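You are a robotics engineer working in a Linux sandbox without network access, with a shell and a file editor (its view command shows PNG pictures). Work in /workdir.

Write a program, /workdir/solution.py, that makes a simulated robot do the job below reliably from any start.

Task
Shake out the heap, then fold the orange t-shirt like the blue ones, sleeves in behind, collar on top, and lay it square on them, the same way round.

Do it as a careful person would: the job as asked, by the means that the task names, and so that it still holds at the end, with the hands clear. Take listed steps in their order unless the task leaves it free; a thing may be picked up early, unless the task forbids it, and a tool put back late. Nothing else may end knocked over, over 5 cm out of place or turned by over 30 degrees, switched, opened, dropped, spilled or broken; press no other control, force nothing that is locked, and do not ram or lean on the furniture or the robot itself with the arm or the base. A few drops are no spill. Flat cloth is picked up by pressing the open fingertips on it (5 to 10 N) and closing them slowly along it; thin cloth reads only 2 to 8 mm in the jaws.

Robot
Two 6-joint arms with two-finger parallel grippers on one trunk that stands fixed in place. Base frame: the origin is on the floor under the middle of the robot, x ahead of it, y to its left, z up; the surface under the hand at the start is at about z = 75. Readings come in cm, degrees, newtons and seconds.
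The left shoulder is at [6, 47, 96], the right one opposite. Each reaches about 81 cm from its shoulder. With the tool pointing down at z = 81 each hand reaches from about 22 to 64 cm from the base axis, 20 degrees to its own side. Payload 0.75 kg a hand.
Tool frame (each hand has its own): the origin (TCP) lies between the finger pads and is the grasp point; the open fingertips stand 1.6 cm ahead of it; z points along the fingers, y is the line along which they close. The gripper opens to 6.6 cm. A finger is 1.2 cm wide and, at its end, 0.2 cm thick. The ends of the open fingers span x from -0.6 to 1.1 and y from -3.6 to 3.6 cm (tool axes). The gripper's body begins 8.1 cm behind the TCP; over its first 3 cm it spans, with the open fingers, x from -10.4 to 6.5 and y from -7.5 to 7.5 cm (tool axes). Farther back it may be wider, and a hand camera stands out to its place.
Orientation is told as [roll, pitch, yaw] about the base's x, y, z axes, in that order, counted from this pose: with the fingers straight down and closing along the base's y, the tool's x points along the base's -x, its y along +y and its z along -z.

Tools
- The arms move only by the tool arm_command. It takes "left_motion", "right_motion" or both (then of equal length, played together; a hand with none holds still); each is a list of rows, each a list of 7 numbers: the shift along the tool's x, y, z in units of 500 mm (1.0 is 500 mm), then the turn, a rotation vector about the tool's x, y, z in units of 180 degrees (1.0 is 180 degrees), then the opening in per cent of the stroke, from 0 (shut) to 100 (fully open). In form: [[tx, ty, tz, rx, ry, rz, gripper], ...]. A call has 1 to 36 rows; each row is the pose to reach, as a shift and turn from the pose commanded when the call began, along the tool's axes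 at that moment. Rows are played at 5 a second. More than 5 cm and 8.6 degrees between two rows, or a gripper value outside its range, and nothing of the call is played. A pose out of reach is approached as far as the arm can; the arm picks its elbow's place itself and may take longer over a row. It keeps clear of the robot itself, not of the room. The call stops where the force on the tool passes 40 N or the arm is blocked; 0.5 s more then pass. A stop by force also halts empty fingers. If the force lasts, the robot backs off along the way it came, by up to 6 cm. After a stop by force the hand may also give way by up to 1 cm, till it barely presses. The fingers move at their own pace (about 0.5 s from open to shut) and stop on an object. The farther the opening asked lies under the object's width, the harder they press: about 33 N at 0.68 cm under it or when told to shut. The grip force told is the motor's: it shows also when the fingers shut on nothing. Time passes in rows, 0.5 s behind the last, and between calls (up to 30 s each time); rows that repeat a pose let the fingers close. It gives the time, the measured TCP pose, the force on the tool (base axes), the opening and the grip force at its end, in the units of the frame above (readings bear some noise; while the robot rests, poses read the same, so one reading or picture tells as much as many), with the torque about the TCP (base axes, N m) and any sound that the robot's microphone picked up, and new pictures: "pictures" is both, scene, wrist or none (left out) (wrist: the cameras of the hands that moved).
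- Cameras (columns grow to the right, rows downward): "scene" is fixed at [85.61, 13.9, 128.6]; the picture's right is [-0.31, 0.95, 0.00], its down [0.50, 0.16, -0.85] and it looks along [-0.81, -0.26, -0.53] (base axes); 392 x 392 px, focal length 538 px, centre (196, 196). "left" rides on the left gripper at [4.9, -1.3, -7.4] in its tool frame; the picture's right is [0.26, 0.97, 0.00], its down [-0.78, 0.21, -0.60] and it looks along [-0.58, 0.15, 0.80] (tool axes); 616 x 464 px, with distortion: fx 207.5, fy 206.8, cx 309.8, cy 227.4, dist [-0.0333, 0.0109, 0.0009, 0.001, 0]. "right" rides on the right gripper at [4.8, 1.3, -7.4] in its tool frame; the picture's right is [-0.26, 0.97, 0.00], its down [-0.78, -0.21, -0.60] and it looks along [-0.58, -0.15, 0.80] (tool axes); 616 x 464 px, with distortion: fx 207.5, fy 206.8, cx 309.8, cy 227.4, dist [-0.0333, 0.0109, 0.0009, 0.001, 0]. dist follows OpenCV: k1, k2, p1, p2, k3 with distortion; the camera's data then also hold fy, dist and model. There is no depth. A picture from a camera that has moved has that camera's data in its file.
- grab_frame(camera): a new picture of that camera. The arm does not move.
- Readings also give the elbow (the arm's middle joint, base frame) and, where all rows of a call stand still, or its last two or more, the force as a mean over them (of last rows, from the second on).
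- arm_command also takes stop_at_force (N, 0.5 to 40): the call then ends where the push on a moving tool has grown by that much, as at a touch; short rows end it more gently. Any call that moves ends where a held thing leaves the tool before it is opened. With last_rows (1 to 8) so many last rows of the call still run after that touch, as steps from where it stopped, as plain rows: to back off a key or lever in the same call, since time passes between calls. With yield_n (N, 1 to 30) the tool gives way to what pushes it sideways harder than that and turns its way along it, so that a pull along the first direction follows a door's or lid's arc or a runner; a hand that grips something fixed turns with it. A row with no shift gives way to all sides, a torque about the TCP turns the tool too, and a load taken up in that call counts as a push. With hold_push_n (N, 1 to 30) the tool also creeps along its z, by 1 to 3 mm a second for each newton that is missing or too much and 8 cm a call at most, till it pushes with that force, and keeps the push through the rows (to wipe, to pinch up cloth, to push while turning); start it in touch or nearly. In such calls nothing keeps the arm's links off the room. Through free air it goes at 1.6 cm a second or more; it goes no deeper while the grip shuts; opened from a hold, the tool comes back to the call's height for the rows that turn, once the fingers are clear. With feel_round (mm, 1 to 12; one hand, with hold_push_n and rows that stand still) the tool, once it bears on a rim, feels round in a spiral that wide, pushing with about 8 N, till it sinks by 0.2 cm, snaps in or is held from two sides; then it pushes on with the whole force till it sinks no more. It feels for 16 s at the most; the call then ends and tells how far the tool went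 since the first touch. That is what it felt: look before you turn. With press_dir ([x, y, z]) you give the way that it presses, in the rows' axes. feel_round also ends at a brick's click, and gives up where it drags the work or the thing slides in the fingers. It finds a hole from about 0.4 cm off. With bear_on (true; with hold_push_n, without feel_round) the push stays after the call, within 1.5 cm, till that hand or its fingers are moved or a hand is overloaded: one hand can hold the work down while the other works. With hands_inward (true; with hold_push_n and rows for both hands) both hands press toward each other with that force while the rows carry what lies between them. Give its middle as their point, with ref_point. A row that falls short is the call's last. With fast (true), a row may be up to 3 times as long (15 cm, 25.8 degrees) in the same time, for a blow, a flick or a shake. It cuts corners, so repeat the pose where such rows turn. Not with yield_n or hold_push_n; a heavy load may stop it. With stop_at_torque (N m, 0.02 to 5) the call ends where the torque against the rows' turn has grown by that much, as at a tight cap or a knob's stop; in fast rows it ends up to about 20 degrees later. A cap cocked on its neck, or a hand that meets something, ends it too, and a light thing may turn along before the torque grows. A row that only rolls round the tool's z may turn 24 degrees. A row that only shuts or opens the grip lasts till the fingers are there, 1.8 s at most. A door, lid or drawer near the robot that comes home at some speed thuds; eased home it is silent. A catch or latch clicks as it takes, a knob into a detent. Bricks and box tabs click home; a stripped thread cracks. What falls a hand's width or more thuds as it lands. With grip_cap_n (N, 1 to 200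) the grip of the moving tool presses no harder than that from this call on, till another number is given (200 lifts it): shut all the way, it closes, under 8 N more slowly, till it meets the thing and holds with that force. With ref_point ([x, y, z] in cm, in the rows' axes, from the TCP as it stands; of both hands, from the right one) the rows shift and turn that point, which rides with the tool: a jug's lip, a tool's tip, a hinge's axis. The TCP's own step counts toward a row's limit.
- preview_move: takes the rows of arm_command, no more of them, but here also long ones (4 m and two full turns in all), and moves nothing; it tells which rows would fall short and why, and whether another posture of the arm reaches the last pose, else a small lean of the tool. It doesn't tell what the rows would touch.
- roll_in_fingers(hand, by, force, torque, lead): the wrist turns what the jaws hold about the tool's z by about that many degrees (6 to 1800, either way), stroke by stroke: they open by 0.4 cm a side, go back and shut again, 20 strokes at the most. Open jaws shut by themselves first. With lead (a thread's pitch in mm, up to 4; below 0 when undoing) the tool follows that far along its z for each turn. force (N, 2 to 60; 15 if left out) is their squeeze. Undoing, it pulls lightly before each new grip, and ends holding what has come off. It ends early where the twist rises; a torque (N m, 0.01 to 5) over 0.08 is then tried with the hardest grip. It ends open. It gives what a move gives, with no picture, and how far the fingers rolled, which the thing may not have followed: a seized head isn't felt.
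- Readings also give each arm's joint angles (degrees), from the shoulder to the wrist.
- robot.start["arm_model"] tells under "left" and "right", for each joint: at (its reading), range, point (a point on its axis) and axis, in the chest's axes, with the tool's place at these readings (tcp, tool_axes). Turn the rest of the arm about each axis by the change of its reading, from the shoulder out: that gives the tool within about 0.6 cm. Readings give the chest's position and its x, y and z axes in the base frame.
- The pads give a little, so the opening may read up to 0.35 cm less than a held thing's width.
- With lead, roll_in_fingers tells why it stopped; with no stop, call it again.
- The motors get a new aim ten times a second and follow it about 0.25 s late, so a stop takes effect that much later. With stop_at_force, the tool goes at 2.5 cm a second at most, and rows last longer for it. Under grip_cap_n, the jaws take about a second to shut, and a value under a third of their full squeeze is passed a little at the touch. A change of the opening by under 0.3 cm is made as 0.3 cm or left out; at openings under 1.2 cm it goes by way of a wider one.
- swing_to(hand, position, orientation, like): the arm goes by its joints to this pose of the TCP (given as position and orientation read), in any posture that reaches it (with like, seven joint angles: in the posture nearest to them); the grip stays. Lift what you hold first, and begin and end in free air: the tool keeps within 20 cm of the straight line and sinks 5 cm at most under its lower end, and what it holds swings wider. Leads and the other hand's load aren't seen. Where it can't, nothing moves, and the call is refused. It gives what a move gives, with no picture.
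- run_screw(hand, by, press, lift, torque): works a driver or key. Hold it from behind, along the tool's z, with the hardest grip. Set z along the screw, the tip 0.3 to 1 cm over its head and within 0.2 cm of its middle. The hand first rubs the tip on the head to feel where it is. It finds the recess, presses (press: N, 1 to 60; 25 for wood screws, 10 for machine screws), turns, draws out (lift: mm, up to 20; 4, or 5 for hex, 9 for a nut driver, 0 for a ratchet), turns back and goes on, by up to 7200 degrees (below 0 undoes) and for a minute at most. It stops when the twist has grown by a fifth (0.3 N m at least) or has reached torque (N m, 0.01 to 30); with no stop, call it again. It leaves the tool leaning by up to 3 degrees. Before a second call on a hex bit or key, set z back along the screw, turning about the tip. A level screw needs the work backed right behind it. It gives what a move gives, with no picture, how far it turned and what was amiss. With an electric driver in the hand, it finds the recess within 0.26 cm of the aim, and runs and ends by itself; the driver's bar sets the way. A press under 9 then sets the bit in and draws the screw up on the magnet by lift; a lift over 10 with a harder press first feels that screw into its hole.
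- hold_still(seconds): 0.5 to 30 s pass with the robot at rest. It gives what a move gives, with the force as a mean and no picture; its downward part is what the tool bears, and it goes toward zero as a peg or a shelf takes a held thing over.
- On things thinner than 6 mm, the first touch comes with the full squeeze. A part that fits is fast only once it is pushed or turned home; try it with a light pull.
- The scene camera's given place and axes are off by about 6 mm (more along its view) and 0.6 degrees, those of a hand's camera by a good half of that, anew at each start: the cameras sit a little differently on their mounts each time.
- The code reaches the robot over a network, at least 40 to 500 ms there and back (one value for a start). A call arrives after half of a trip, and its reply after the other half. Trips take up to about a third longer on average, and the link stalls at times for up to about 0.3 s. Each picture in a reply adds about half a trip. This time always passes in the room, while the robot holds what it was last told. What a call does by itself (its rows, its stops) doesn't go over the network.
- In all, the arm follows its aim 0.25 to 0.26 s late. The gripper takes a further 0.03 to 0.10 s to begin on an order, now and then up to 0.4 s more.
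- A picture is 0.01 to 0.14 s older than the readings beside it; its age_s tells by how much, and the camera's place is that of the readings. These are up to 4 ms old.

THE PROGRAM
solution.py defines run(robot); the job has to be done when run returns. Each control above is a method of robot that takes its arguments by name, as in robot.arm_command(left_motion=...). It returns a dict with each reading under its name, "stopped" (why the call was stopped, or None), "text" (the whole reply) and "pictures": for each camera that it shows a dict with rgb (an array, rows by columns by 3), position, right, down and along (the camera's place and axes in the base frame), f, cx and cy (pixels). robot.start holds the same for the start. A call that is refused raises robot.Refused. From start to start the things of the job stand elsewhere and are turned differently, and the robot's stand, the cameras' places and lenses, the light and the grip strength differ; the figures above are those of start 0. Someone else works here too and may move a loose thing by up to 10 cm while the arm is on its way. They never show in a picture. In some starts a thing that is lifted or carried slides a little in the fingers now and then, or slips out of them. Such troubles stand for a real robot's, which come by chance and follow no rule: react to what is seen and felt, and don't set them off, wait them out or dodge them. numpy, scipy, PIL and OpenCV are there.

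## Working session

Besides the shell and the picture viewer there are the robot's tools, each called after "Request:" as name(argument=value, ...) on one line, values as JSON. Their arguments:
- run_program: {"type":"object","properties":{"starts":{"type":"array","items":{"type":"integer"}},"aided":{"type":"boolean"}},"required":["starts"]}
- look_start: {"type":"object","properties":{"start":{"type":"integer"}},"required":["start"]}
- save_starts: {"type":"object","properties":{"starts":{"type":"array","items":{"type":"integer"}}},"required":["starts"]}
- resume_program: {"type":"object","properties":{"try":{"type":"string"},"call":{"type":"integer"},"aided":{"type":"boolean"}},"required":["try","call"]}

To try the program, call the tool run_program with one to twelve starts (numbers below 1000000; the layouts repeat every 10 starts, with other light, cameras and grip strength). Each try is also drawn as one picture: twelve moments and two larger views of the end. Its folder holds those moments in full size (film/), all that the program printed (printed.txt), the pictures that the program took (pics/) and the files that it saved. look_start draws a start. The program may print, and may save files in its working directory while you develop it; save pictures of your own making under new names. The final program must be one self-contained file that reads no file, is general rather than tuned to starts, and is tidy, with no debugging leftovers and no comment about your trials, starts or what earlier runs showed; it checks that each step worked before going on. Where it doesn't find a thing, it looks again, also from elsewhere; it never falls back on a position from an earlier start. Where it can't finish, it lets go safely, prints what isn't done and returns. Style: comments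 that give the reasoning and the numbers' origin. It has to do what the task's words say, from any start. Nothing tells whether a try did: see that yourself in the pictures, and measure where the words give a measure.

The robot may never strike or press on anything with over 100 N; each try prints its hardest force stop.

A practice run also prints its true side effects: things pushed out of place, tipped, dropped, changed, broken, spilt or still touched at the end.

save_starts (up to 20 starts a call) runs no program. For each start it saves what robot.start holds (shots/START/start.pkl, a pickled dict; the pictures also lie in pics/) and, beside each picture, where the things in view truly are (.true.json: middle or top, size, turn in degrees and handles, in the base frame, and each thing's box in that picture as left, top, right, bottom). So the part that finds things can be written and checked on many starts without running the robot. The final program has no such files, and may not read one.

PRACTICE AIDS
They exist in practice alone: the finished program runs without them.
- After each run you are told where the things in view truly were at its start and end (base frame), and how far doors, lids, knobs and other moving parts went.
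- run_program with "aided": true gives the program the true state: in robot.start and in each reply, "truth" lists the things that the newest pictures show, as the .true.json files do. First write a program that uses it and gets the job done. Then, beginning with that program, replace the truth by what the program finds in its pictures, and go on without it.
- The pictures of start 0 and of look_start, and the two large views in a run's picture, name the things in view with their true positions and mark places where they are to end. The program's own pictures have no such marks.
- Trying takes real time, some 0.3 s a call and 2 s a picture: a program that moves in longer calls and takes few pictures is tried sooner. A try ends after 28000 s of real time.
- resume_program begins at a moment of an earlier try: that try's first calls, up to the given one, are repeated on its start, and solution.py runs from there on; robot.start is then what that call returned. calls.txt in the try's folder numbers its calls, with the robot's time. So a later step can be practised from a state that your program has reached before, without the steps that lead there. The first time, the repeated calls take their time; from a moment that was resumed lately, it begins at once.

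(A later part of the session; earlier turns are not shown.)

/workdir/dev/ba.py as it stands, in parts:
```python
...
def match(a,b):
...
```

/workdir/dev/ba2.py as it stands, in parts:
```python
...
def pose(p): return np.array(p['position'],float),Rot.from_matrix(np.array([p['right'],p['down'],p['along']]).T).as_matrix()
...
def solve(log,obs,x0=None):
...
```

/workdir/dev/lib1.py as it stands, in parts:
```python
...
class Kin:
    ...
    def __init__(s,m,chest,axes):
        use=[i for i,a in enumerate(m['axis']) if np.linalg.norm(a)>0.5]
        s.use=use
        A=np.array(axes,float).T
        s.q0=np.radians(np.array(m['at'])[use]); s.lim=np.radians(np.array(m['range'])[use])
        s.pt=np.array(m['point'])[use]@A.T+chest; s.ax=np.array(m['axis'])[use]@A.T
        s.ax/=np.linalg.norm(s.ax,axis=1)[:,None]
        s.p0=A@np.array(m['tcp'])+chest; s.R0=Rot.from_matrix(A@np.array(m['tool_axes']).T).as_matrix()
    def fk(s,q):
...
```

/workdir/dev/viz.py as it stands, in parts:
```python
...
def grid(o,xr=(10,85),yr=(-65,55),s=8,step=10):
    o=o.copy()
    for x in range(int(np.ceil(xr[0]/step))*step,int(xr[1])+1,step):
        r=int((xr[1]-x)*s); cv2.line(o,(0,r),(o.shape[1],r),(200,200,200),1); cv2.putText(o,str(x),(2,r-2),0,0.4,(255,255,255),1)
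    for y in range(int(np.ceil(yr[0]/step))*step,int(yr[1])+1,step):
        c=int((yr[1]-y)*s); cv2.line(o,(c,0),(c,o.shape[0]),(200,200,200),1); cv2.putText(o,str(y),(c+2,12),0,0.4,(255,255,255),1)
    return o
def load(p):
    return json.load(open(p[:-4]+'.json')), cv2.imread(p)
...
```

```bash
mkdir -p /workdir/src && cd /workdir && cat > src/10_geom.py <<'E'
import itertools
from dataclasses import dataclass, replace

import cv2
import numpy as np
from scipy import ndimage
from scipy.spatial import cKDTree
from scipy.spatial.transform import Rotation, Slerp

HANDS = ("left", "right")
SIDE = {"left": 1, "right": -1}
OTHER = {"left": "right", "right": "left"}
TABLE_Z = 75.0
TIP = 1.6       # the fingertips stand this far ahead of the TCP
STROKE = 6.6    # opening of the gripper at 100 per cent
UP = np.array([0.0, 0.0, 1.0])
TOOL_DOWN = np.diag([-1.0, 1.0, -1.0])


class Trouble(Exception):
    """A step did not work; the caller looks again and decides anew."""


# ---------------------------------------------------------------- geometry

def unit(v):
    v = np.asarray(v, float)
    return v / np.linalg.norm(v, axis=-1, keepdims=True)


def heading(degrees):
    return np.array([np.cos(np.radians(degrees)), np.sin(np.radians(degrees))])


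def azimuth(v):
    return float(np.degrees(np.arctan2(v[1], v[0])))


def wrap(degrees):
    return (degrees + 180.0) % 360.0 - 180.0


def turn(rotvec):
    return cv2.Rodrigues(np.asarray(rotvec, float))[0]


def rotvec(matrix):
    return Rotation.from_matrix(matrix).as_rotvec()


def at(xy, height):
    """The point over xy at this height above the table."""
    return np.array([xy[0], xy[1], TABLE_Z + height])


def attitude(yaw, lean=0.0, toward=0.0):
    """Tool axes: fingers down and yawed, then leaning toward an azimuth."""
    dx, dy = heading(toward)
    return (turn(np.radians(lean) * np.array([dy, -dx, 0.0]))
            @ turn(np.radians(yaw) * UP) @ TOOL_DOWN)


@dataclass(frozen=True)
class Pose:
    """Place and axes of a TCP, and the opening of its fingers in cm."""
    p: np.ndarray
    axes: np.ndarray
    opening: float = 0.0

    def moved(self, shift):
        return replace(self, p=self.p + np.asarray(shift, float))

    def opened(self, opening):
        return replace(self, opening=opening)

    @property
    def tip(self):
        return self.p + TIP * self.axes[:, 2]


def tip_pose(tip, axes, opening=0.0):
    """The pose that puts the point between the fingertips at tip."""
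    return Pose(np.asarray(tip, float) - TIP * axes[:, 2], axes, opening)


def between(a, b, count):
    """count poses evenly spaced from a (left out) to b."""
    parts = np.arange(1, count + 1) / count
    axes = Slerp([0, 1], Rotation.from_matrix([a.axes, b.axes]))(parts).as_matrix()
    return [Pose(a.p + t * (b.p - a.p), r, a.opening + t * (b.opening - a.opening))
            for t, r in zip(parts, axes)]


class Arm:
    """Kinematics of one arm, with the errors that its readings leave out.

    errors holds six joint offsets, a turn and a shift of the camera on its
    mount (tool axes) and a shift of the arm's foot; radians and cm.
    """

    ERROR_SPREAD = np.r_[np.radians([1.2, 0.6, 0.8, 3, 3, 3]), np.radians([0.35] * 3),
                         [0.25] * 3, 0.8, 0.8, 0.3]

    def __init__(self, model, chest, chest_axes):
        to_base = np.array(chest_axes, float).T
        self.joints = [i for i, axis in enumerate(model["axis"]) if any(axis)]
        self.rest = np.radians(model["at"])[self.joints]
        self.limits = np.radians(model["range"])[self.joints]
        self.points = np.array(model["point"])[self.joints] @ to_base.T + chest
        self.directions = unit(np.array(model["axis"])[self.joints] @ to_base.T)
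        self.tcp = to_base @ model["tcp"] + chest
        self.tool = turn(rotvec(to_base @ np.array(model["tool_axes"]).T))
        self.shoulder = self.points[1]
        self.hand_length = np.linalg.norm(self.tcp - self.points[4])
        self.length = (np.linalg.norm(self.points[2] - self.points[1])
                       + np.linalg.norm(self.points[4] - self.points[2]))
        self.errors = np.zeros(len(self.ERROR_SPREAD))

    def forward(self, q):
        """TCP, tool axes and each joint's point and direction at these angles."""
        r, t = np.eye(3), np.zeros(3)
        points, directions = [], []
        for point, direction, angle in zip(self.points, self.directions, q - self.rest):
            points.append(r @ point + t)
            directions.append(r @ direction)
            step = turn(direction * angle)
            t, r = t + r @ (point - step @ point), r @ step
        return r @ self.tcp + t, r @ self.tool, np.array(points), np.array(directions)

    def inverse(self, p, axes, q):
        """Angles near q that give this pose (damped least squares), or None."""
        for _ in range(40):
            here, tool, points, directions = self.forward(q)
            miss = np.r_[p - here, 20 * cv2.Rodrigues(axes @ tool.T)[0].ravel()]
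            if np.linalg.norm(miss) < 0.02:
                return q
            jac = np.vstack([np.cross(directions, here - points).T, 20 * directions.T])
            step = jac.T @ np.linalg.solve(jac @ jac.T + 0.3 * np.eye(6), miss)
            q = q + step * min(1.0, 0.4 / np.abs(step).max())
        return None

    def readings_for(self, pose, q):
        """The joint readings at which the hand truly has this pose, or None."""
        offsets = self.errors[:6]
        q = self.inverse(pose.p - self.errors[12:], pose.axes, q + offsets)
        if q is None:
            return None
        q = q - offsets
        inside = (q > self.limits[:, 0] + 0.03) & (q < self.limits[:, 1] - 0.03)
        return q if inside.all() else None

    def corrected(self, q, p, axes):
        """Where a frame on the hand truly is that reads as p, axes at angles q."""
        read_p, read_axes = self.forward(q)[:2]
        true_p, true_axes = self.forward(q + self.errors[:6])[:2]
        change = true_axes @ read_axes.T
        return true_p + self.errors[12:] + change @ (p - read_p), change @ axes

    def spare_reach(self, pose):
        """By how many cm the arm could still stretch at this pose."""
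        wrist = pose.p - self.hand_length * pose.axes[:, 2]
        return self.length - np.linalg.norm(wrist - self.shoulder)
E
cat > src/20_vision.py <<'E'


# ---------------------------------------------------------------- pictures

class Grid:
    """A map of the table seen from above: x runs up the rows, y to the left."""

    def __init__(self, x_range, y_range, per_cm):
        self.far, self.left, self.per_cm = x_range[1], y_range[1], per_cm
        xs = np.arange(x_range[1], x_range[0], -1 / per_cm)
        ys = np.arange(y_range[1], y_range[0], -1 / per_cm)
        self.xy = np.stack(np.meshgrid(xs, ys, indexing="ij"), -1)
        self.shape = self.xy.shape[:2]

    def place(self, pixels):
        """Table coordinates of (column, row) pairs."""
        return np.array([self.far, self.left]) - np.asarray(pixels, float)[..., ::-1] / self.per_cm

    def pixel(self, xy):
        return ((np.array([self.far, self.left]) - xy) * self.per_cm)[..., ::-1]

    def sample(self, image, xy):
        columns, rows = np.moveaxis(self.pixel(np.asarray(xy, float)), -1, 0)
        return ndimage.map_coordinates(image.astype(np.float32), [rows, columns],
                                       order=1, mode="nearest")

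    def draw(self, polygon):
        image = np.zeros(self.shape, np.uint8)
        cv2.fillPoly(image, [np.round(16 * self.pixel(polygon)).astype(np.int32)], 1, shift=4)
        return image > 0

    def distance(self, mask):
        """Distance in cm from the mask's outline, below zero inside it."""
        def outside(m):
            return cv2.distanceTransform((~m).astype(np.uint8), cv2.DIST_L2, 5)
        return (outside(mask) - outside(~mask)) / self.per_cm


# The area that both arms work in, with a margin for what lies about it.
MAP = Grid((10, 90), (-72, 52), 5)

# The part of a hand's picture that its shut fingers hide, with a margin, as
# shares of the picture's width and height.
FINGERS = np.array([[0.503, 0.37], [0.32, 0.41], [0.18, 0.49], [0.14, 0.80], [0.04, 1.0],
                    [0.97, 1.0], [0.87, 0.80], [0.83, 0.49], [0.69, 0.41]])


class View:
    """One picture of a hand's camera and the arm's angles when it was taken."""

    def __init__(self, picture, arm, angles):
        self.rgb = picture["rgb"]
        self.arm, self.angles = arm, angles
        self.lens = np.array([[picture["f"], 0, picture["cx"]],
                              [0, picture.get("fy", picture["f"]), picture["cy"]], [0, 0, 1]])
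        self.dist = np.array(picture.get("dist", np.zeros(5)), float)
        self.read_p = np.array(picture["position"], float)
        self.read_axes = turn(rotvec(np.array([picture[k] for k in ("right", "down", "along")]).T))
        self.clear = np.ones(self.rgb.shape[:2], np.uint8)
        cv2.fillPoly(self.clear, [np.int32(FINGERS * self.clear.shape[::-1])], 0)
        self.locate()

    def locate(self):
        """Take up the arm's present calibration."""
        tool = self.arm.forward(self.angles)[1]
        errors = self.arm.errors
        self.p, self.axes = self.arm.corrected(self.angles, self.read_p + tool @ errors[9:12],
                                               turn(tool @ errors[6:9]) @ self.read_axes)

    def pixels(self, points):
        """Where points show in the picture; far outside it if they don't."""
        x, y, z = np.moveaxis((points - self.p) @ self.axes, -1, 0)
        x, y = x / np.maximum(z, 1e-3), y / np.maximum(z, 1e-3)
        r2 = np.minimum(x * x + y * y, 9.0)
        k1, k2, p1, p2, k3 = self.dist
        gain = 1 + r2 * (k1 + r2 * (k2 + r2 * k3))
        bent = np.stack([x * gain + 2 * p1 * x * y + p2 * (r2 + 2 * x * x),
                         y * gain + p1 * (r2 + 2 * y * y) + 2 * p2 * x * y], -1)
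        bent[r2 > 5] = -9
        return bent * np.diag(self.lens)[:2] + self.lens[:2, 2]

    def from_above(self, images, height=0.0, grid=MAP):
        """Per-pixel images of this view, laid onto the level plane at a height."""
        points = np.dstack([grid.xy, np.full(grid.shape, TABLE_Z + height)])
        where = self.pixels(points).astype(np.float32)
        return [cv2.remap(np.float32(image), where, None, cv2.INTER_LINEAR) for image in images]

    def slant(self, grid=MAP):
        """Tangent of the angle from the vertical at which each map cell is seen."""
        return np.linalg.norm(grid.xy - self.p[:2], axis=-1) / (self.p[2] - TABLE_Z)

    def rays_to(self, xy):
        """Directions, in the camera's axes, to these places on the table."""
        return unit((np.c_[xy, np.full(len(xy), TABLE_Z)] - self.p) @ self.axes)
E
cat > src/30_calib.py <<'E'


# ---------------------------------------------------------------- calibration
# The readings are off by degrees, which is centimetres on the table. Most of
# it is a fixed offset in each joint, so it can be found from the wood grain
# and marks of the table top, which have to coincide in all views.

def table_features(view):
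    """Places and SIFT descriptors of marks on the table top."""
    grey = np.log(cv2.cvtColor(view.rgb, cv2.COLOR_RGB2GRAY) + 8.0)
    cloth = cv2.dilate(np.uint8(orange_pixels(view.rgb) | blue_pixels(view.rgb)), np.ones((7, 7)))
    top, usable = view.from_above([grey, view.clear * (1 - cloth)])
    usable = np.float32((usable > 0.99) & (view.slant() < 1.5))
    # Dividing by the local contrast takes out shadows and brings up faint grain.
    level = cv2.GaussianBlur(top * usable, (0, 0), 7) / (cv2.GaussianBlur(usable, (0, 0), 7) + 1e-3)
    detail = (top - level) * usable
    detail /= np.sqrt(cv2.GaussianBlur(detail ** 2, (0, 0), 10)) + 0.015
    image = np.uint8(np.clip(128 + 45 * detail, 0, 255))
    sift = cv2.SIFT_create(contrastThreshold=0.02, edgeThreshold=15)
    found = sift.detect(image, cv2.erode(np.uint8(usable), np.ones((9, 9))))
    # All top views have the same heading, so the descriptors stay upright.
    upright = [cv2.KeyPoint(x, y, k.size, 0, k.response, k.octave)
               for (x, y), k in {k.pt: k for k in found if k.size > 2.2}.items()]
    if not upright:
        return np.zeros((0, 2)), np.zeros((0, 128), np.float32)
    upright, descriptors = sift.compute(image, upright)
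    return MAP.place([k.pt for k in upright]), descriptors


def matching_marks(first, second, radius):
    """Pairs of places at which two views show the same mark."""
    (xy_a, looks_a), (xy_b, looks_b) = first, second
    if min(len(xy_a), len(xy_b)) < 10:
        return None
    unlike = ((looks_a ** 2).sum(1)[:, None] + (looks_b ** 2).sum(1) - 2 * looks_a @ looks_b.T)
    unlike[np.linalg.norm(xy_a[:, None] - xy_b, axis=2) > radius] = 1e9
    each = np.arange(len(xy_a))
    best, second_best = np.argpartition(unlike, 1, axis=1)[:, :2].T
    # Lowe's ratio test (0.8), and each must be the other's best match.
    good = ((unlike[each, best] < 0.64 * unlike[each, second_best])
            & (unlike[each, best] < 330 ** 2) & (unlike.argmin(0)[best] == each))
    a, b = xy_a[good], xy_b[best[good]]
    if len(a) < 8:
        return None
    fitting = cv2.findHomography(a, b, cv2.RANSAC, 0.25)[1].ravel() > 0
    return (a[fitting], b[fitting]) if fitting.sum() >= 8 else None


def calibrate(arms, views):
    """Fit the arms' errors; returns the marks used and their median miss in pixels."""
    spread = np.concatenate([arm.ERROR_SPREAD for arm in arms])

    def take_up(x):
        for arm, errors in zip(arms, np.split(x * spread, len(arms))):
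            arm.errors = errors
        for view in views:
            view.locate()

    def misses(x, pairs):
        take_up(x)
        result = []
        for a, b, rays_a, rays_b in pairs:
            rays = rays_a @ a.axes.T
            marks = a.p + rays * ((TABLE_Z - a.p[2]) / rays[:, 2:])
            result.append((b.rays_to(marks[:, :2]) - rays_b) * b.lens[0, 0])
        return np.vstack(result)

    x = np.concatenate([arm.errors for arm in arms]) / spread
    # 6 degrees on each of two views 45 cm up make 10 cm; then a finer round.
    for radius in (10.0, 1.5):
        take_up(x)
        features = [table_features(view) for view in views]
        pairs = []
        for (a, marks_a), (b, marks_b) in itertools.combinations(zip(views, features), 2):
            found = matching_marks(marks_a, marks_b, radius)
            if found:
                pairs.append((a, b, a.rays_to(found[0]), b.rays_to(found[1])))
        if not pairs:
            return 0, np.inf
        for _ in range(10):
            miss = misses(x, pairs)
            jac = np.stack([(misses(x + 1e-3 * e, pairs) - miss).ravel() / 1e-3
                            for e in np.eye(len(x))], 1)
            size = np.linalg.norm(miss, axis=1)
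            scale = max(0.5, 1.5 * np.median(size))
            # Cauchy weights drop shadows and things that stand above the top.
            weight = np.repeat(1 / (scale ** 2 + size ** 2) / 2, 3)
            x = x - np.linalg.solve(jac.T @ (weight[:, None] * jac) + np.eye(len(x)),
                                    jac.T @ (weight * miss.ravel()) + x)
    size = np.linalg.norm(misses(x, pairs), axis=1)
    return int((size < 1.5).sum()), float(np.median(size))
E
cat > src/25_colour.py <<'E'


def hue_and_saturation(rgb):
    """Hue in degrees about red (-180 to 180), saturation and brightness (0 to 1)."""
    hue, saturation, value = cv2.split(cv2.cvtColor(np.float32(rgb) / 255, cv2.COLOR_RGB2HSV))
    return wrap(hue), saturation, value


def orange_pixels(rgb):
    hue, saturation, value = hue_and_saturation(cv2.GaussianBlur(rgb, (0, 0), 0.8))
    return (hue > 2) & (hue < 24) & (saturation > 0.45) & (value > 0.1)


def blue_pixels(rgb):
    hue, saturation, value = hue_and_saturation(cv2.GaussianBlur(rgb, (0, 0), 0.8))
    return (hue > -160) & (hue < -125) & (saturation > 0.35) & (value > 0.1)
E
cat > dev/common.py <<'E'
import glob,pickle,sys,time,os
sys.path.insert(0,'/workdir/dev')
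for _f in sorted(glob.glob('/workdir/src/*.py')): exec(compile(open(_f).read(),_f,'exec'))
from viz import sheet, grid as gridlines
np.set_printoptions(precision=2,suppress=True,linewidth=200)
ST0=pickle.load(open('/workdir/shots/0/start.pkl','rb'))
def new_arms(): return {h:Arm(ST0['arm_model'][h],np.array([0,0,96.]),np.eye(3)) for h in HANDS}
def rundir(r):
    if r=='-': return sorted(glob.glob('/workdir/runs/*'))[-1]
    return sorted(glob.glob('/workdir/runs/%s*'%r))[0]
E
cat > dev/t2.py <<'E'
exec(open('/workdir/dev/common.py').read())
def views_of(log,arms,idx): return [View(log[i]['pic'],arms[log[i]['cam']],np.radians(log[i]['read'][log[i]['cam']+'_joint angles'])[arms['left'].joints]) for i in idx]
tests=[(h,tip_pose(at((x,SIDE[h]*y),0),attitude(-SIDE[h]*yaw,t,-SIDE[h]*50))) for h in HANDS for x,y,yaw,t in ((25,-10,0,20),(50,10,90,10),(40,0,-60,10),(35,40,0,0),(45,16,180,0))]
for run in ('007_start0','007_start2','007_start9'):
    log=pickle.load(open('/workdir/runs/%s/log.pkl'%run,'rb'))
    full=new_arms(); t=time.time(); fv=views_of(log,full,range(1,33)); print(run,calibrate(list(full.values()),fv),time.time()-t)
    for h in HANDS: print('  ',np.r_[np.degrees(full[h].errors[:9]),full[h].errors[9:]])
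    pickle.dump({h:full[h].errors for h in HANDS},open('/workdir/dev/cal_%s.pkl'%run,'wb'))
    for sub in ([1,4,5,7,14,15],[1,3,5,6,7,14,15],[1,4,5,7,10,13,14,15],[1,4,7,15],[1,4,5,6,7,9,11,13,14,15]):
        arms=new_arms(); t=time.time(); r=calibrate(list(arms.values()),views_of(log,arms,sub+[i+16 for i in sub])); t=time.time()-t
        d=[]
        for h,p in tests:
            q=arms[h].readings_for(p,arms[h].rest); d.append(full[h].forward(q+full[h].errors[:6])[0]+full[h].errors[12:]-p.p)
        e=[]
        for a,b in zip(views_of(log,arms,range(1,33)),fv):
            ray=unit([0,-0.6,1]); f=lambda v:v.p+v.axes@ray*(75-v.p[2])/(v.axes@ray)[2]
            e.append(f(a)-f(b))
        d=np.array(d); e=np.array(e); m=e.mean(0)
        print('  ',sub,r,'%.1fs'%t,'gauge',m,'cam max',np.abs(e-m).max().round(2),'tcp max',np.abs(d+m).max(0))
E
python3 dev/t2.py
```

```text
007_start0 (7177, 0.6028703653611136) 17.04200553894043
   [-0.73 -0.53  0.51  1.4  -0.26  3.84 -0.14 -0.1  -0.08 -0.04  0.14 -0.21  0.42 -0.18  0.07]
   [ 0.8  -0.14 -0.55 -2.26 -1.67  2.16 -0.09 -0.05  0.01 -0.32 -0.09  0.51 -0.42  0.18 -0.1 ]Traceback (most recent call last):
  File "/workdir/dev/t2.py", line 13, in <module>
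    q=arms[h].readings_for(p,arms[h].rest); d.append(full[h].forward(q+full[h].errors[:6])[0]+full[h].errors[12:]-p.p)
                                                                     ~^~~~~~~~~~~~~~~~~~~
TypeError: unsupported operand type(s) for +: 'NoneType' and 'float'
```

```bash
cd /workdir && sed -i 's/(25,-10,0,20),(50,10,90,10),(40,0,-60,10)/(25,-10,0,35),(50,10,90,20),(40,0,-60,20)/' dev/t2.py && python3 dev/t2.py
```

```text
007_start0 (7177, 0.6028703653611136) 17.402015447616577
   [-0.73 -0.53  0.51  1.4  -0.26  3.84 -0.14 -0.1  -0.08 -0.04  0.14 -0.21  0.42 -0.18  0.07]
   [ 0.8  -0.14 -0.55 -2.26 -1.67  2.16 -0.09 -0.05  0.01 -0.32 -0.09  0.51 -0.42  0.18 -0.1 ]Traceback (most recent call last):
  File "/workdir/dev/t2.py", line 13, in <module>
    q=arms[h].readings_for(p,arms[h].rest); d.append(full[h].forward(q+full[h].errors[:6])[0]+full[h].errors[12:]-p.p)
                                                                     ~^~~~~~~~~~~~~~~~~~~
TypeError: unsupported operand type(s) for +: 'NoneType' and 'float'
```

```bash
cd /workdir && python3 - <<'E'
s=open('src/10_geom.py').read()
a=s.index('def between('); b=s.index('class Arm:')
s=s[:a]+'''def swing(a, b):
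    """The shortest turn, as a rotation vector, that takes direction a to b."""
    axis = np.cross(a, b)
    return axis * np.arctan2(np.linalg.norm(axis), a @ b) / (np.linalg.norm(axis) + 1e-12)


def blend(a, b, part, long_way=False):
    """The pose this part of the way from a to b; the wrist may roll the long way round."""
    lean = swing(a.axes[:, 2], b.axes[:, 2])
    roll = rotvec((turn(lean) @ a.axes).T @ b.axes)[2]
    if long_way:
        roll -= np.copysign(2 * np.pi, roll)
    return tip_pose(a.tip + part * (b.tip - a.tip),
                    turn(part * lean) @ a.axes @ turn(part * roll * UP),
                    a.opening + part * (b.opening - a.opening))


'''+s[b:]
a=s.index('    def spare_reach(')
s=s[:a]+'''    def reaches(self, pose):
        """Whether the pose leaves 1.5 cm of stretch and 8 degrees of wrist bend to spare."""
        wrist = pose.p - self.hand_length * pose.axes[:, 2] - self.shoulder
        distance = np.linalg.norm(wrist)
        if distance > self.length - 1.5:
            return False
        # Upper arm and forearm are equally long, and the elbow is up.
        rise = np.arcsin(wrist[2] / distance) - np.arccos(distance / self.length)
        forearm = np.r_[np.cos(rise) * unit(wrist[:2]), np.sin(rise)]
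        return forearm @ pose.axes[:, 2] > np.cos(self.limits[4, 1] - np.radians(8))

    def eased(self, pose):
        """The pose, leaned away from the shoulder about the fingertips as far as reach needs."""
        if self.reaches(pose):
            return pose
        full = swing(pose.axes[:, 2], unit(pose.tip - self.shoulder))
        low, high = 0.0, 1.0
        for _ in range(9):
            part = (low + high) / 2
            if self.reaches(tip_pose(pose.tip, turn(part * full) @ pose.axes)):
                high = part
            else:
                low = part
        return tip_pose(pose.tip, turn(high * full) @ pose.axes, pose.opening)

    def posture(self, pose):
        """Joint readings for the pose with the wrist rolled either way, or None."""
        for roll in (0.0, 2.0, -2.0):
            q = self.readings_for(pose, np.r_[self.rest[:5], roll])
            if q is not None:
                return q
        return None
'''
s=s.replace("import Rotation, Slerp","import Rotation")
open('src/10_geom.py','w').write(s)
E
sed -i 's/arms\[h\].readings_for(p,arms\[h\].rest)/arms[h].posture(p)/' dev/t2.py; python3 dev/t2.py
```

```text
007_start0 (7177, 0.6028703653611136) 18.943226099014282
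   [-0.73 -0.53  0.51  1.4  -0.26  3.84 -0.14 -0.1  -0.08 -0.04  0.14 -0.21  0.42 -0.18  0.07]
   [ 0.8  -0.14 -0.55 -2.26 -1.67  2.16 -0.09 -0.05  0.01 -0.32 -0.09  0.51 -0.42  0.18 -0.1 ]
   [1, 4, 5, 7, 14, 15] (1588, 0.571080566214424) 5.5s gauge [-0.02  0.03  0.  ] cam max 0.1 tcp max [0.13 0.07 0.12]
   [1, 3, 5, 6, 7, 14, 15] (2124, 0.5749891382234399) 6.6s gauge [0.01 0.02 0.  ] cam max 0.07 tcp max [0.08 0.02 0.11]
   [1, 4, 5, 7, 10, 13, 14, 15] (2003, 0.561633727258554) 7.6s gauge [ 0.01 -0.    0.  ] cam max 0.08 tcp max [0.1  0.03 0.04]
   [1, 4, 7, 15] (927, 0.48802331339609717) 3.4s gauge [ 0.04 -0.08  0.  ] cam max 0.23 tcp max [0.39 0.26 0.19]
   [1, 4, 5, 6, 7, 9, 11, 13, 14, 15] (2810, 0.6164327773924766) 9.8s gauge [ 0.   -0.02  0.  ] cam max 0.05 tcp max [0.08 0.03 0.1 ]
007_start2 (4879, 0.6255002816070718) 18.441575527191162
   [-1.04 -0.38  0.13  3.63 -1.4   1.43  0.31 -0.16 -0.04  0.22  0.04 -0.03 -0.02  0.29 -0.  ]
   [-1.11  0.24 -0.3   3.65 -1.22 -1.65  0.25 -0.03 -0.07  0.44  0.25 -0.8   0.02 -0.29  0.17]
   [1, 4, 5, 7, 14, 15] (846, 0.5836093761835826) 5.3s gauge [-0.01 -0.05  0.  ] cam max 0.07 tcp max [0.1  0.04 0.13]
   [1, 3, 5, 6, 7, 14, 15] (1429, 0.5808637312591577) 6.9s gauge [0.01 0.   0.  ] cam max 0.05 tcp max [0.09 0.04 0.09]
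   [1, 4, 5, 7, 10, 13, 14, 15] (1172, 0.5808887075758797) 7.8s gauge [ 0.03 -0.04  0.  ] cam max 0.06 tcp max [0.11 0.05 0.06]
   [1, 4, 7, 15] (410, 0.5666976898701462) 3.2s gauge [ 0.04 -0.1   0.  ] cam max 0.17 tcp max [0.36 0.2  0.19]
   [1, 4, 5, 6, 7, 9, 11, 13, 14, 15] (1871, 0.6037398575491852) 9.7s gauge [ 0.04 -0.02  0.  ] cam max 0.05 tcp max [0.12 0.04 0.08]
007_start9 (4972, 0.7395602985141864) 18.87670636177063
   [ 0.2   0.08 -0.07  0.57 -3.26  0.44 -0.31 -0.2  -0.03  0.57 -0.08 -0.18 -0.45  0.15  0.06]
   [-1.48 -0.09  0.41  3.93 -0.28 -1.52 -0.03 -0.18 -0.04  0.22  0.23 -0.31  0.45 -0.15  0.22]
   [1, 4, 5, 7, 14, 15] (1243, 0.6484228968436572) 5.5s gauge [-0.04  0.02  0.  ] cam max 0.07 tcp max [0.11 0.05 0.14]
   [1, 3, 5, 6, 7, 14, 15] (1389, 0.6730840397799194) 6.9s gauge [-0.    0.03  0.  ] cam max 0.07 tcp max [0.11 0.08 0.24]
   [1, 4, 5, 7, 10, 13, 14, 15] (1511, 0.6782708479920226) 7.5s gauge [-0.1   0.02  0.  ] cam max 0.1 tcp max [0.09 0.06 0.17]
   [1, 4, 7, 15] (689, 0.6225210293527452) 3.4s gauge [ 0.04 -0.01  0.  ] cam max 0.16 tcp max [0.31 0.07 0.22]
   [1, 4, 5, 6, 7, 9, 11, 13, 14, 15] (1834, 0.7028729754098771) 9.6s gauge [-0.04  0.04  0.  ] cam max 0.04 tcp max [0.06 0.05 0.07]
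```

```bash
cd /workdir; ls; ls src dev runs; cat src/10_geom.py
```

```text
dev
pics
runs
shots
solution.py
src
start0
dev:
M_007_start0.pkl
M_007_start2.pkl
M_007_start9.pkl
ba.py
ba2.py
ba3.py
cal_007_start0.pkl
cal_007_start2.pkl
cal_007_start9.pkl
common.py
e1.py
e2.py
e3.py
e4.py
e5.py
kin.py
lib0.py
lib1.py
orth.py
show.py
t1.py
t2.py
true_007_start0.pkl
true_007_start9.pkl
viz.py

runs:
002_start1
003_start0
004_start0
005_start0
006_start0
007_start0
007_start2
007_start9

src:
10_geom.py
20_vision.py
25_colour.py
30_calib.py
import itertools
from dataclasses import dataclass, replace

import cv2
import numpy as np
from scipy import ndimage
from scipy.spatial import cKDTree
from scipy.spatial.transform import Rotation

HANDS = ("left", "right")
SIDE = {"left": 1, "right": -1}
OTHER = {"left": "right", "right": "left"}
TABLE_Z = 75.0
TIP = 1.6       # the fingertips stand this far ahead of the TCP
STROKE = 6.6    # opening of the gripper at 100 per cent
UP = np.array([0.0, 0.0, 1.0])
TOOL_DOWN = np.diag([-1.0, 1.0, -1.0])


class Trouble(Exception):
    """A step did not work; the caller looks again and decides anew."""


# ---------------------------------------------------------------- geometry

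def unit(v):
    v = np.asarray(v, float)
    return v / np.linalg.norm(v, axis=-1, keepdims=True)


def heading(degrees):
    return np.array([np.cos(np.radians(degrees)), np.sin(np.radians(degrees))])


def azimuth(v):
    return float(np.degrees(np.arctan2(v[1], v[0])))


def wrap(degrees):
    return (degrees + 180.0) % 360.0 - 180.0


def turn(rotvec):
    return cv2.Rodrigues(np.asarray(rotvec, float))[0]


def rotvec(matrix):
    return Rotation.from_matrix(matrix).as_rotvec()


def at(xy, height):
    """The point over xy at this height above the table."""
    return np.array([xy[0], xy[1], TABLE_Z + height])


def attitude(yaw, lean=0.0, toward=0.0):
    """Tool axes: fingers down and yawed, then leaning toward an azimuth."""
    dx, dy = heading(toward)
    return (turn(np.radians(lean) * np.array([dy, -dx, 0.0]))
            @ turn(np.radians(yaw) * UP) @ TOOL_DOWN)


@dataclass(frozen=True)
class Pose:
    """Place and axes of a TCP, and the opening of its fingers in cm."""
    p: np.ndarray
    axes: np.ndarray
    opening: float = 0.0

    def moved(self, shift):
        return replace(self, p=self.p + np.asarray(shift, float))

    def opened(self, opening):
        return replace(self, opening=opening)

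    @property
    def tip(self):
        return self.p + TIP * self.axes[:, 2]


def tip_pose(tip, axes, opening=0.0):
    """The pose that puts the point between the fingertips at tip."""
    return Pose(np.asarray(tip, float) - TIP * axes[:, 2], axes, opening)


def swing(a, b):
    """The shortest turn, as a rotation vector, that takes direction a to b."""
    axis = np.cross(a, b)
    return axis * np.arctan2(np.linalg.norm(axis), a @ b) / (np.linalg.norm(axis) + 1e-12)


def blend(a, b, part, long_way=False):
    """The pose this part of the way from a to b; the wrist may roll the long way round."""
    lean = swing(a.axes[:, 2], b.axes[:, 2])
    roll = rotvec((turn(lean) @ a.axes).T @ b.axes)[2]
    if long_way:
        roll -= np.copysign(2 * np.pi, roll)
    return tip_pose(a.tip + part * (b.tip - a.tip),
                    turn(part * lean) @ a.axes @ turn(part * roll * UP),
                    a.opening + part * (b.opening - a.opening))


class Arm:
    """Kinematics of one arm, with the errors that its readings leave out.

    errors holds six joint offsets, a turn and a shift of the camera on its
    mount (tool axes) and a shift of the arm's foot; radians and cm.
    """

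    ERROR_SPREAD = np.r_[np.radians([1.2, 0.6, 0.8, 3, 3, 3]), np.radians([0.35] * 3),
                         [0.25] * 3, 0.8, 0.8, 0.3]

    def __init__(self, model, chest, chest_axes):
        to_base = np.array(chest_axes, float).T
        self.joints = [i for i, axis in enumerate(model["axis"]) if any(axis)]
        self.rest = np.radians(model["at"])[self.joints]
        self.limits = np.radians(model["range"])[self.joints]
        self.points = np.array(model["point"])[self.joints] @ to_base.T + chest
        self.directions = unit(np.array(model["axis"])[self.joints] @ to_base.T)
        self.tcp = to_base @ model["tcp"] + chest
        self.tool = turn(rotvec(to_base @ np.array(model["tool_axes"]).T))
        self.shoulder = self.points[1]
        self.hand_length = np.linalg.norm(self.tcp - self.points[4])
        self.length = (np.linalg.norm(self.points[2] - self.points[1])
                       + np.linalg.norm(self.points[4] - self.points[2]))
        self.errors = np.zeros(len(self.ERROR_SPREAD))

    def forward(self, q):
        """TCP, tool axes and each joint's point and direction at these angles."""
        r, t = np.eye(3), np.zeros(3)
        points, directions = [], []
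        for point, direction, angle in zip(self.points, self.directions, q - self.rest):
            points.append(r @ point + t)
            directions.append(r @ direction)
            step = turn(direction * angle)
            t, r = t + r @ (point - step @ point), r @ step
        return r @ self.tcp + t, r @ self.tool, np.array(points), np.array(directions)

    def inverse(self, p, axes, q):
        """Angles near q that give this pose (damped least squares), or None."""
        for _ in range(40):
            here, tool, points, directions = self.forward(q)
            miss = np.r_[p - here, 20 * cv2.Rodrigues(axes @ tool.T)[0].ravel()]
            if np.linalg.norm(miss) < 0.02:
                return q
            jac = np.vstack([np.cross(directions, here - points).T, 20 * directions.T])
            step = jac.T @ np.linalg.solve(jac @ jac.T + 0.3 * np.eye(6), miss)
            q = q + step * min(1.0, 0.4 / np.abs(step).max())
        return None

    def readings_for(self, pose, q):
        """The joint readings at which the hand truly has this pose, or None."""
        offsets = self.errors[:6]
        q = self.inverse(pose.p - self.errors[12:], pose.axes, q + offsets)
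        if q is None:
            return None
        q = q - offsets
        inside = (q > self.limits[:, 0] + 0.03) & (q < self.limits[:, 1] - 0.03)
        return q if inside.all() else None

    def corrected(self, q, p, axes):
        """Where a frame on the hand truly is that reads as p, axes at angles q."""
        read_p, read_axes = self.forward(q)[:2]
        true_p, true_axes = self.forward(q + self.errors[:6])[:2]
        change = true_axes @ read_axes.T
        return true_p + self.errors[12:] + change @ (p - read_p), change @ axes

    def reaches(self, pose):
        """Whether the pose leaves 1.5 cm of stretch and 8 degrees of wrist bend to spare."""
        wrist = pose.p - self.hand_length * pose.axes[:, 2] - self.shoulder
        distance = np.linalg.norm(wrist)
        if distance > self.length - 1.5:
            return False
        # Upper arm and forearm are equally long, and the elbow is up.
        rise = np.arcsin(wrist[2] / distance) - np.arccos(distance / self.length)
        forearm = np.r_[np.cos(rise) * unit(wrist[:2]), np.sin(rise)]
        return forearm @ pose.axes[:, 2] > np.cos(self.limits[4, 1] - np.radians(8))

    def eased(self, pose):
        """The pose, leaned away from the shoulder about the fingertips as far as reach needs."""
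        if self.reaches(pose):
            return pose
        full = swing(pose.axes[:, 2], unit(pose.tip - self.shoulder))
        low, high = 0.0, 1.0
        for _ in range(9):
            part = (low + high) / 2
            if self.reaches(tip_pose(pose.tip, turn(part * full) @ pose.axes)):
                high = part
            else:
                low = part
        return tip_pose(pose.tip, turn(high * full) @ pose.axes, pose.opening)

    def posture(self, pose):
        """Joint readings for the pose with the wrist rolled either way, or None."""
        for roll in (0.0, 2.0, -2.0):
            q = self.readings_for(pose, np.r_[self.rest[:5], roll])
            if q is not None:
                return q
        return None
```

```bash
cd /workdir; cat src/20_vision.py src/25_colour.py src/30_calib.py
```

```text
# ---------------------------------------------------------------- pictures

class Grid:
    """A map of the table seen from above: x runs up the rows, y to the left."""

    def __init__(self, x_range, y_range, per_cm):
        self.far, self.left, self.per_cm = x_range[1], y_range[1], per_cm
        xs = np.arange(x_range[1], x_range[0], -1 / per_cm)
        ys = np.arange(y_range[1], y_range[0], -1 / per_cm)
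        self.xy = np.stack(np.meshgrid(xs, ys, indexing="ij"), -1)
        self.shape = self.xy.shape[:2]

    def place(self, pixels):
        """Table coordinates of (column, row) pairs."""
        return np.array([self.far, self.left]) - np.asarray(pixels, float)[..., ::-1] / self.per_cm

    def pixel(self, xy):
        return ((np.array([self.far, self.left]) - xy) * self.per_cm)[..., ::-1]

    def sample(self, image, xy):
        columns, rows = np.moveaxis(self.pixel(np.asarray(xy, float)), -1, 0)
        return ndimage.map_coordinates(image.astype(np.float32), [rows, columns],
                                       order=1, mode="nearest")

    def draw(self, polygon):
        image = np.zeros(self.shape, np.uint8)
        cv2.fillPoly(image, [np.round(16 * self.pixel(polygon)).astype(np.int32)], 1, shift=4)
        return image > 0

    def distance(self, mask):
        """Distance in cm from the mask's outline, below zero inside it."""
        def outside(m):
            return cv2.distanceTransform((~m).astype(np.uint8), cv2.DIST_L2, 5)
        return (outside(mask) - outside(~mask)) / self.per_cm


# The area that both arms work in, with a margin for what lies about it.
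MAP = Grid((10, 90), (-72, 52), 5)

# The part of a hand's picture that its shut fingers hide, with a margin, as
# shares of the picture's width and height.
FINGERS = np.array([[0.503, 0.37], [0.32, 0.41], [0.18, 0.49], [0.14, 0.80], [0.04, 1.0],
                    [0.97, 1.0], [0.87, 0.80], [0.83, 0.49], [0.69, 0.41]])


class View:
    """One picture of a hand's camera and the arm's angles when it was taken."""

    def __init__(self, picture, arm, angles):
        self.rgb = picture["rgb"]
        self.arm, self.angles = arm, angles
        self.lens = np.array([[picture["f"], 0, picture["cx"]],
                              [0, picture.get("fy", picture["f"]), picture["cy"]], [0, 0, 1]])
        self.dist = np.array(picture.get("dist", np.zeros(5)), float)
        self.read_p = np.array(picture["position"], float)
        self.read_axes = turn(rotvec(np.array([picture[k] for k in ("right", "down", "along")]).T))
        self.clear = np.ones(self.rgb.shape[:2], np.uint8)
        cv2.fillPoly(self.clear, [np.int32(FINGERS * self.clear.shape[::-1])], 0)
        self.locate()

    def locate(self):
        """Take up the arm's present calibration."""
        tool = self.arm.forward(self.angles)[1]
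        errors = self.arm.errors
        self.p, self.axes = self.arm.corrected(self.angles, self.read_p + tool @ errors[9:12],
                                               turn(tool @ errors[6:9]) @ self.read_axes)

    def pixels(self, points):
        """Where points show in the picture; far outside it if they don't."""
        x, y, z = np.moveaxis((points - self.p) @ self.axes, -1, 0)
        x, y = x / np.maximum(z, 1e-3), y / np.maximum(z, 1e-3)
        r2 = np.minimum(x * x + y * y, 9.0)
        k1, k2, p1, p2, k3 = self.dist
        gain = 1 + r2 * (k1 + r2 * (k2 + r2 * k3))
        bent = np.stack([x * gain + 2 * p1 * x * y + p2 * (r2 + 2 * x * x),
                         y * gain + p1 * (r2 + 2 * y * y) + 2 * p2 * x * y], -1)
        bent[r2 > 5] = -9
        return bent * np.diag(self.lens)[:2] + self.lens[:2, 2]

    def from_above(self, images, height=0.0, grid=MAP):
        """Per-pixel images of this view, laid onto the level plane at a height."""
        points = np.dstack([grid.xy, np.full(grid.shape, TABLE_Z + height)])
        where = self.pixels(points).astype(np.float32)
        return [cv2.remap(np.float32(image), where, None, cv2.INTER_LINEAR) for image in images]

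    def slant(self, grid=MAP):
        """Tangent of the angle from the vertical at which each map cell is seen."""
        return np.linalg.norm(grid.xy - self.p[:2], axis=-1) / (self.p[2] - TABLE_Z)

    def rays_to(self, xy):
        """Directions, in the camera's axes, to these places on the table."""
        return unit((np.c_[xy, np.full(len(xy), TABLE_Z)] - self.p) @ self.axes)


def hue_and_saturation(rgb):
    """Hue in degrees about red (-180 to 180), saturation and brightness (0 to 1)."""
    hue, saturation, value = cv2.split(cv2.cvtColor(np.float32(rgb) / 255, cv2.COLOR_RGB2HSV))
    return wrap(hue), saturation, value


def orange_pixels(rgb):
    hue, saturation, value = hue_and_saturation(cv2.GaussianBlur(rgb, (0, 0), 0.8))
    return (hue > 2) & (hue < 24) & (saturation > 0.45) & (value > 0.1)


def blue_pixels(rgb):
    hue, saturation, value = hue_and_saturation(cv2.GaussianBlur(rgb, (0, 0), 0.8))
    return (hue > -160) & (hue < -125) & (saturation > 0.35) & (value > 0.1)


# ---------------------------------------------------------------- calibration
# The readings are off by degrees, which is centimetres on the table. Most of
# it is a fixed offset in each joint, so it can be found from the wood grain
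# and marks of the table top, which have to coincide in all views.

def table_features(view):
    """Places and SIFT descriptors of marks on the table top."""
    grey = np.log(cv2.cvtColor(view.rgb, cv2.COLOR_RGB2GRAY) + 8.0)
    cloth = cv2.dilate(np.uint8(orange_pixels(view.rgb) | blue_pixels(view.rgb)), np.ones((7, 7)))
    top, usable = view.from_above([grey, view.clear * (1 - cloth)])
    usable = np.float32((usable > 0.99) & (view.slant() < 1.5))
    # Dividing by the local contrast takes out shadows and brings up faint grain.
    level = cv2.GaussianBlur(top * usable, (0, 0), 7) / (cv2.GaussianBlur(usable, (0, 0), 7) + 1e-3)
    detail = (top - level) * usable
    detail /= np.sqrt(cv2.GaussianBlur(detail ** 2, (0, 0), 10)) + 0.015
    image = np.uint8(np.clip(128 + 45 * detail, 0, 255))
    sift = cv2.SIFT_create(contrastThreshold=0.02, edgeThreshold=15)
    found = sift.detect(image, cv2.erode(np.uint8(usable), np.ones((9, 9))))
    # All top views have the same heading, so the descriptors stay upright.
    upright = [cv2.KeyPoint(x, y, k.size, 0, k.response, k.octave)
               for (x, y), k in {k.pt: k for k in found if k.size > 2.2}.items()]
    if not upright:
        return np.zeros((0, 2)), np.zeros((0, 128), np.float32)
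    upright, descriptors = sift.compute(image, upright)
    return MAP.place([k.pt for k in upright]), descriptors


def matching_marks(first, second, radius):
    """Pairs of places at which two views show the same mark."""
    (xy_a, looks_a), (xy_b, looks_b) = first, second
    if min(len(xy_a), len(xy_b)) < 10:
        return None
    unlike = ((looks_a ** 2).sum(1)[:, None] + (looks_b ** 2).sum(1) - 2 * looks_a @ looks_b.T)
    unlike[np.linalg.norm(xy_a[:, None] - xy_b, axis=2) > radius] = 1e9
    each = np.arange(len(xy_a))
    best, second_best = np.argpartition(unlike, 1, axis=1)[:, :2].T
    # Lowe's ratio test (0.8), and each must be the other's best match.
    good = ((unlike[each, best] < 0.64 * unlike[each, second_best])
            & (unlike[each, best] < 330 ** 2) & (unlike.argmin(0)[best] == each))
    a, b = xy_a[good], xy_b[best[good]]
    if len(a) < 8:
        return None
    fitting = cv2.findHomography(a, b, cv2.RANSAC, 0.25)[1].ravel() > 0
    return (a[fitting], b[fitting]) if fitting.sum() >= 8 else None


def calibrate(arms, views):
    """Fit the arms' errors; returns the marks used and their median miss in pixels."""
    spread = np.concatenate([arm.ERROR_SPREAD for arm in arms])

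    def take_up(x):
        for arm, errors in zip(arms, np.split(x * spread, len(arms))):
            arm.errors = errors
        for view in views:
            view.locate()

    def misses(x, pairs):
        take_up(x)
        result = []
        for a, b, rays_a, rays_b in pairs:
            rays = rays_a @ a.axes.T
            marks = a.p + rays * ((TABLE_Z - a.p[2]) / rays[:, 2:])
            result.append((b.rays_to(marks[:, :2]) - rays_b) * b.lens[0, 0])
        return np.vstack(result)

    x = np.concatenate([arm.errors for arm in arms]) / spread
    # 6 degrees on each of two views 45 cm up make 10 cm; then a finer round.
    for radius in (10.0, 1.5):
        take_up(x)
        features = [table_features(view) for view in views]
        pairs = []
        for (a, marks_a), (b, marks_b) in itertools.combinations(zip(views, features), 2):
            found = matching_marks(marks_a, marks_b, radius)
            if found:
                pairs.append((a, b, a.rays_to(found[0]), b.rays_to(found[1])))
        if not pairs:
            return 0, np.inf
        for _ in range(10):
            miss = misses(x, pairs)
            jac = np.stack([(misses(x + 1e-3 * e, pairs) - miss).ravel() / 1e-3
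                            for e in np.eye(len(x))], 1)
            size = np.linalg.norm(miss, axis=1)
            scale = max(0.5, 1.5 * np.median(size))
            # Cauchy weights drop shadows and things that stand above the top.
            weight = np.repeat(1 / (scale ** 2 + size ** 2) / 2, 3)
            x = x - np.linalg.solve(jac.T @ (weight[:, None] * jac) + np.eye(len(x)),
                                    jac.T @ (weight * miss.ravel()) + x)
    size = np.linalg.norm(misses(x, pairs), axis=1)
    return int((size < 1.5).sum()), float(np.median(size))
```

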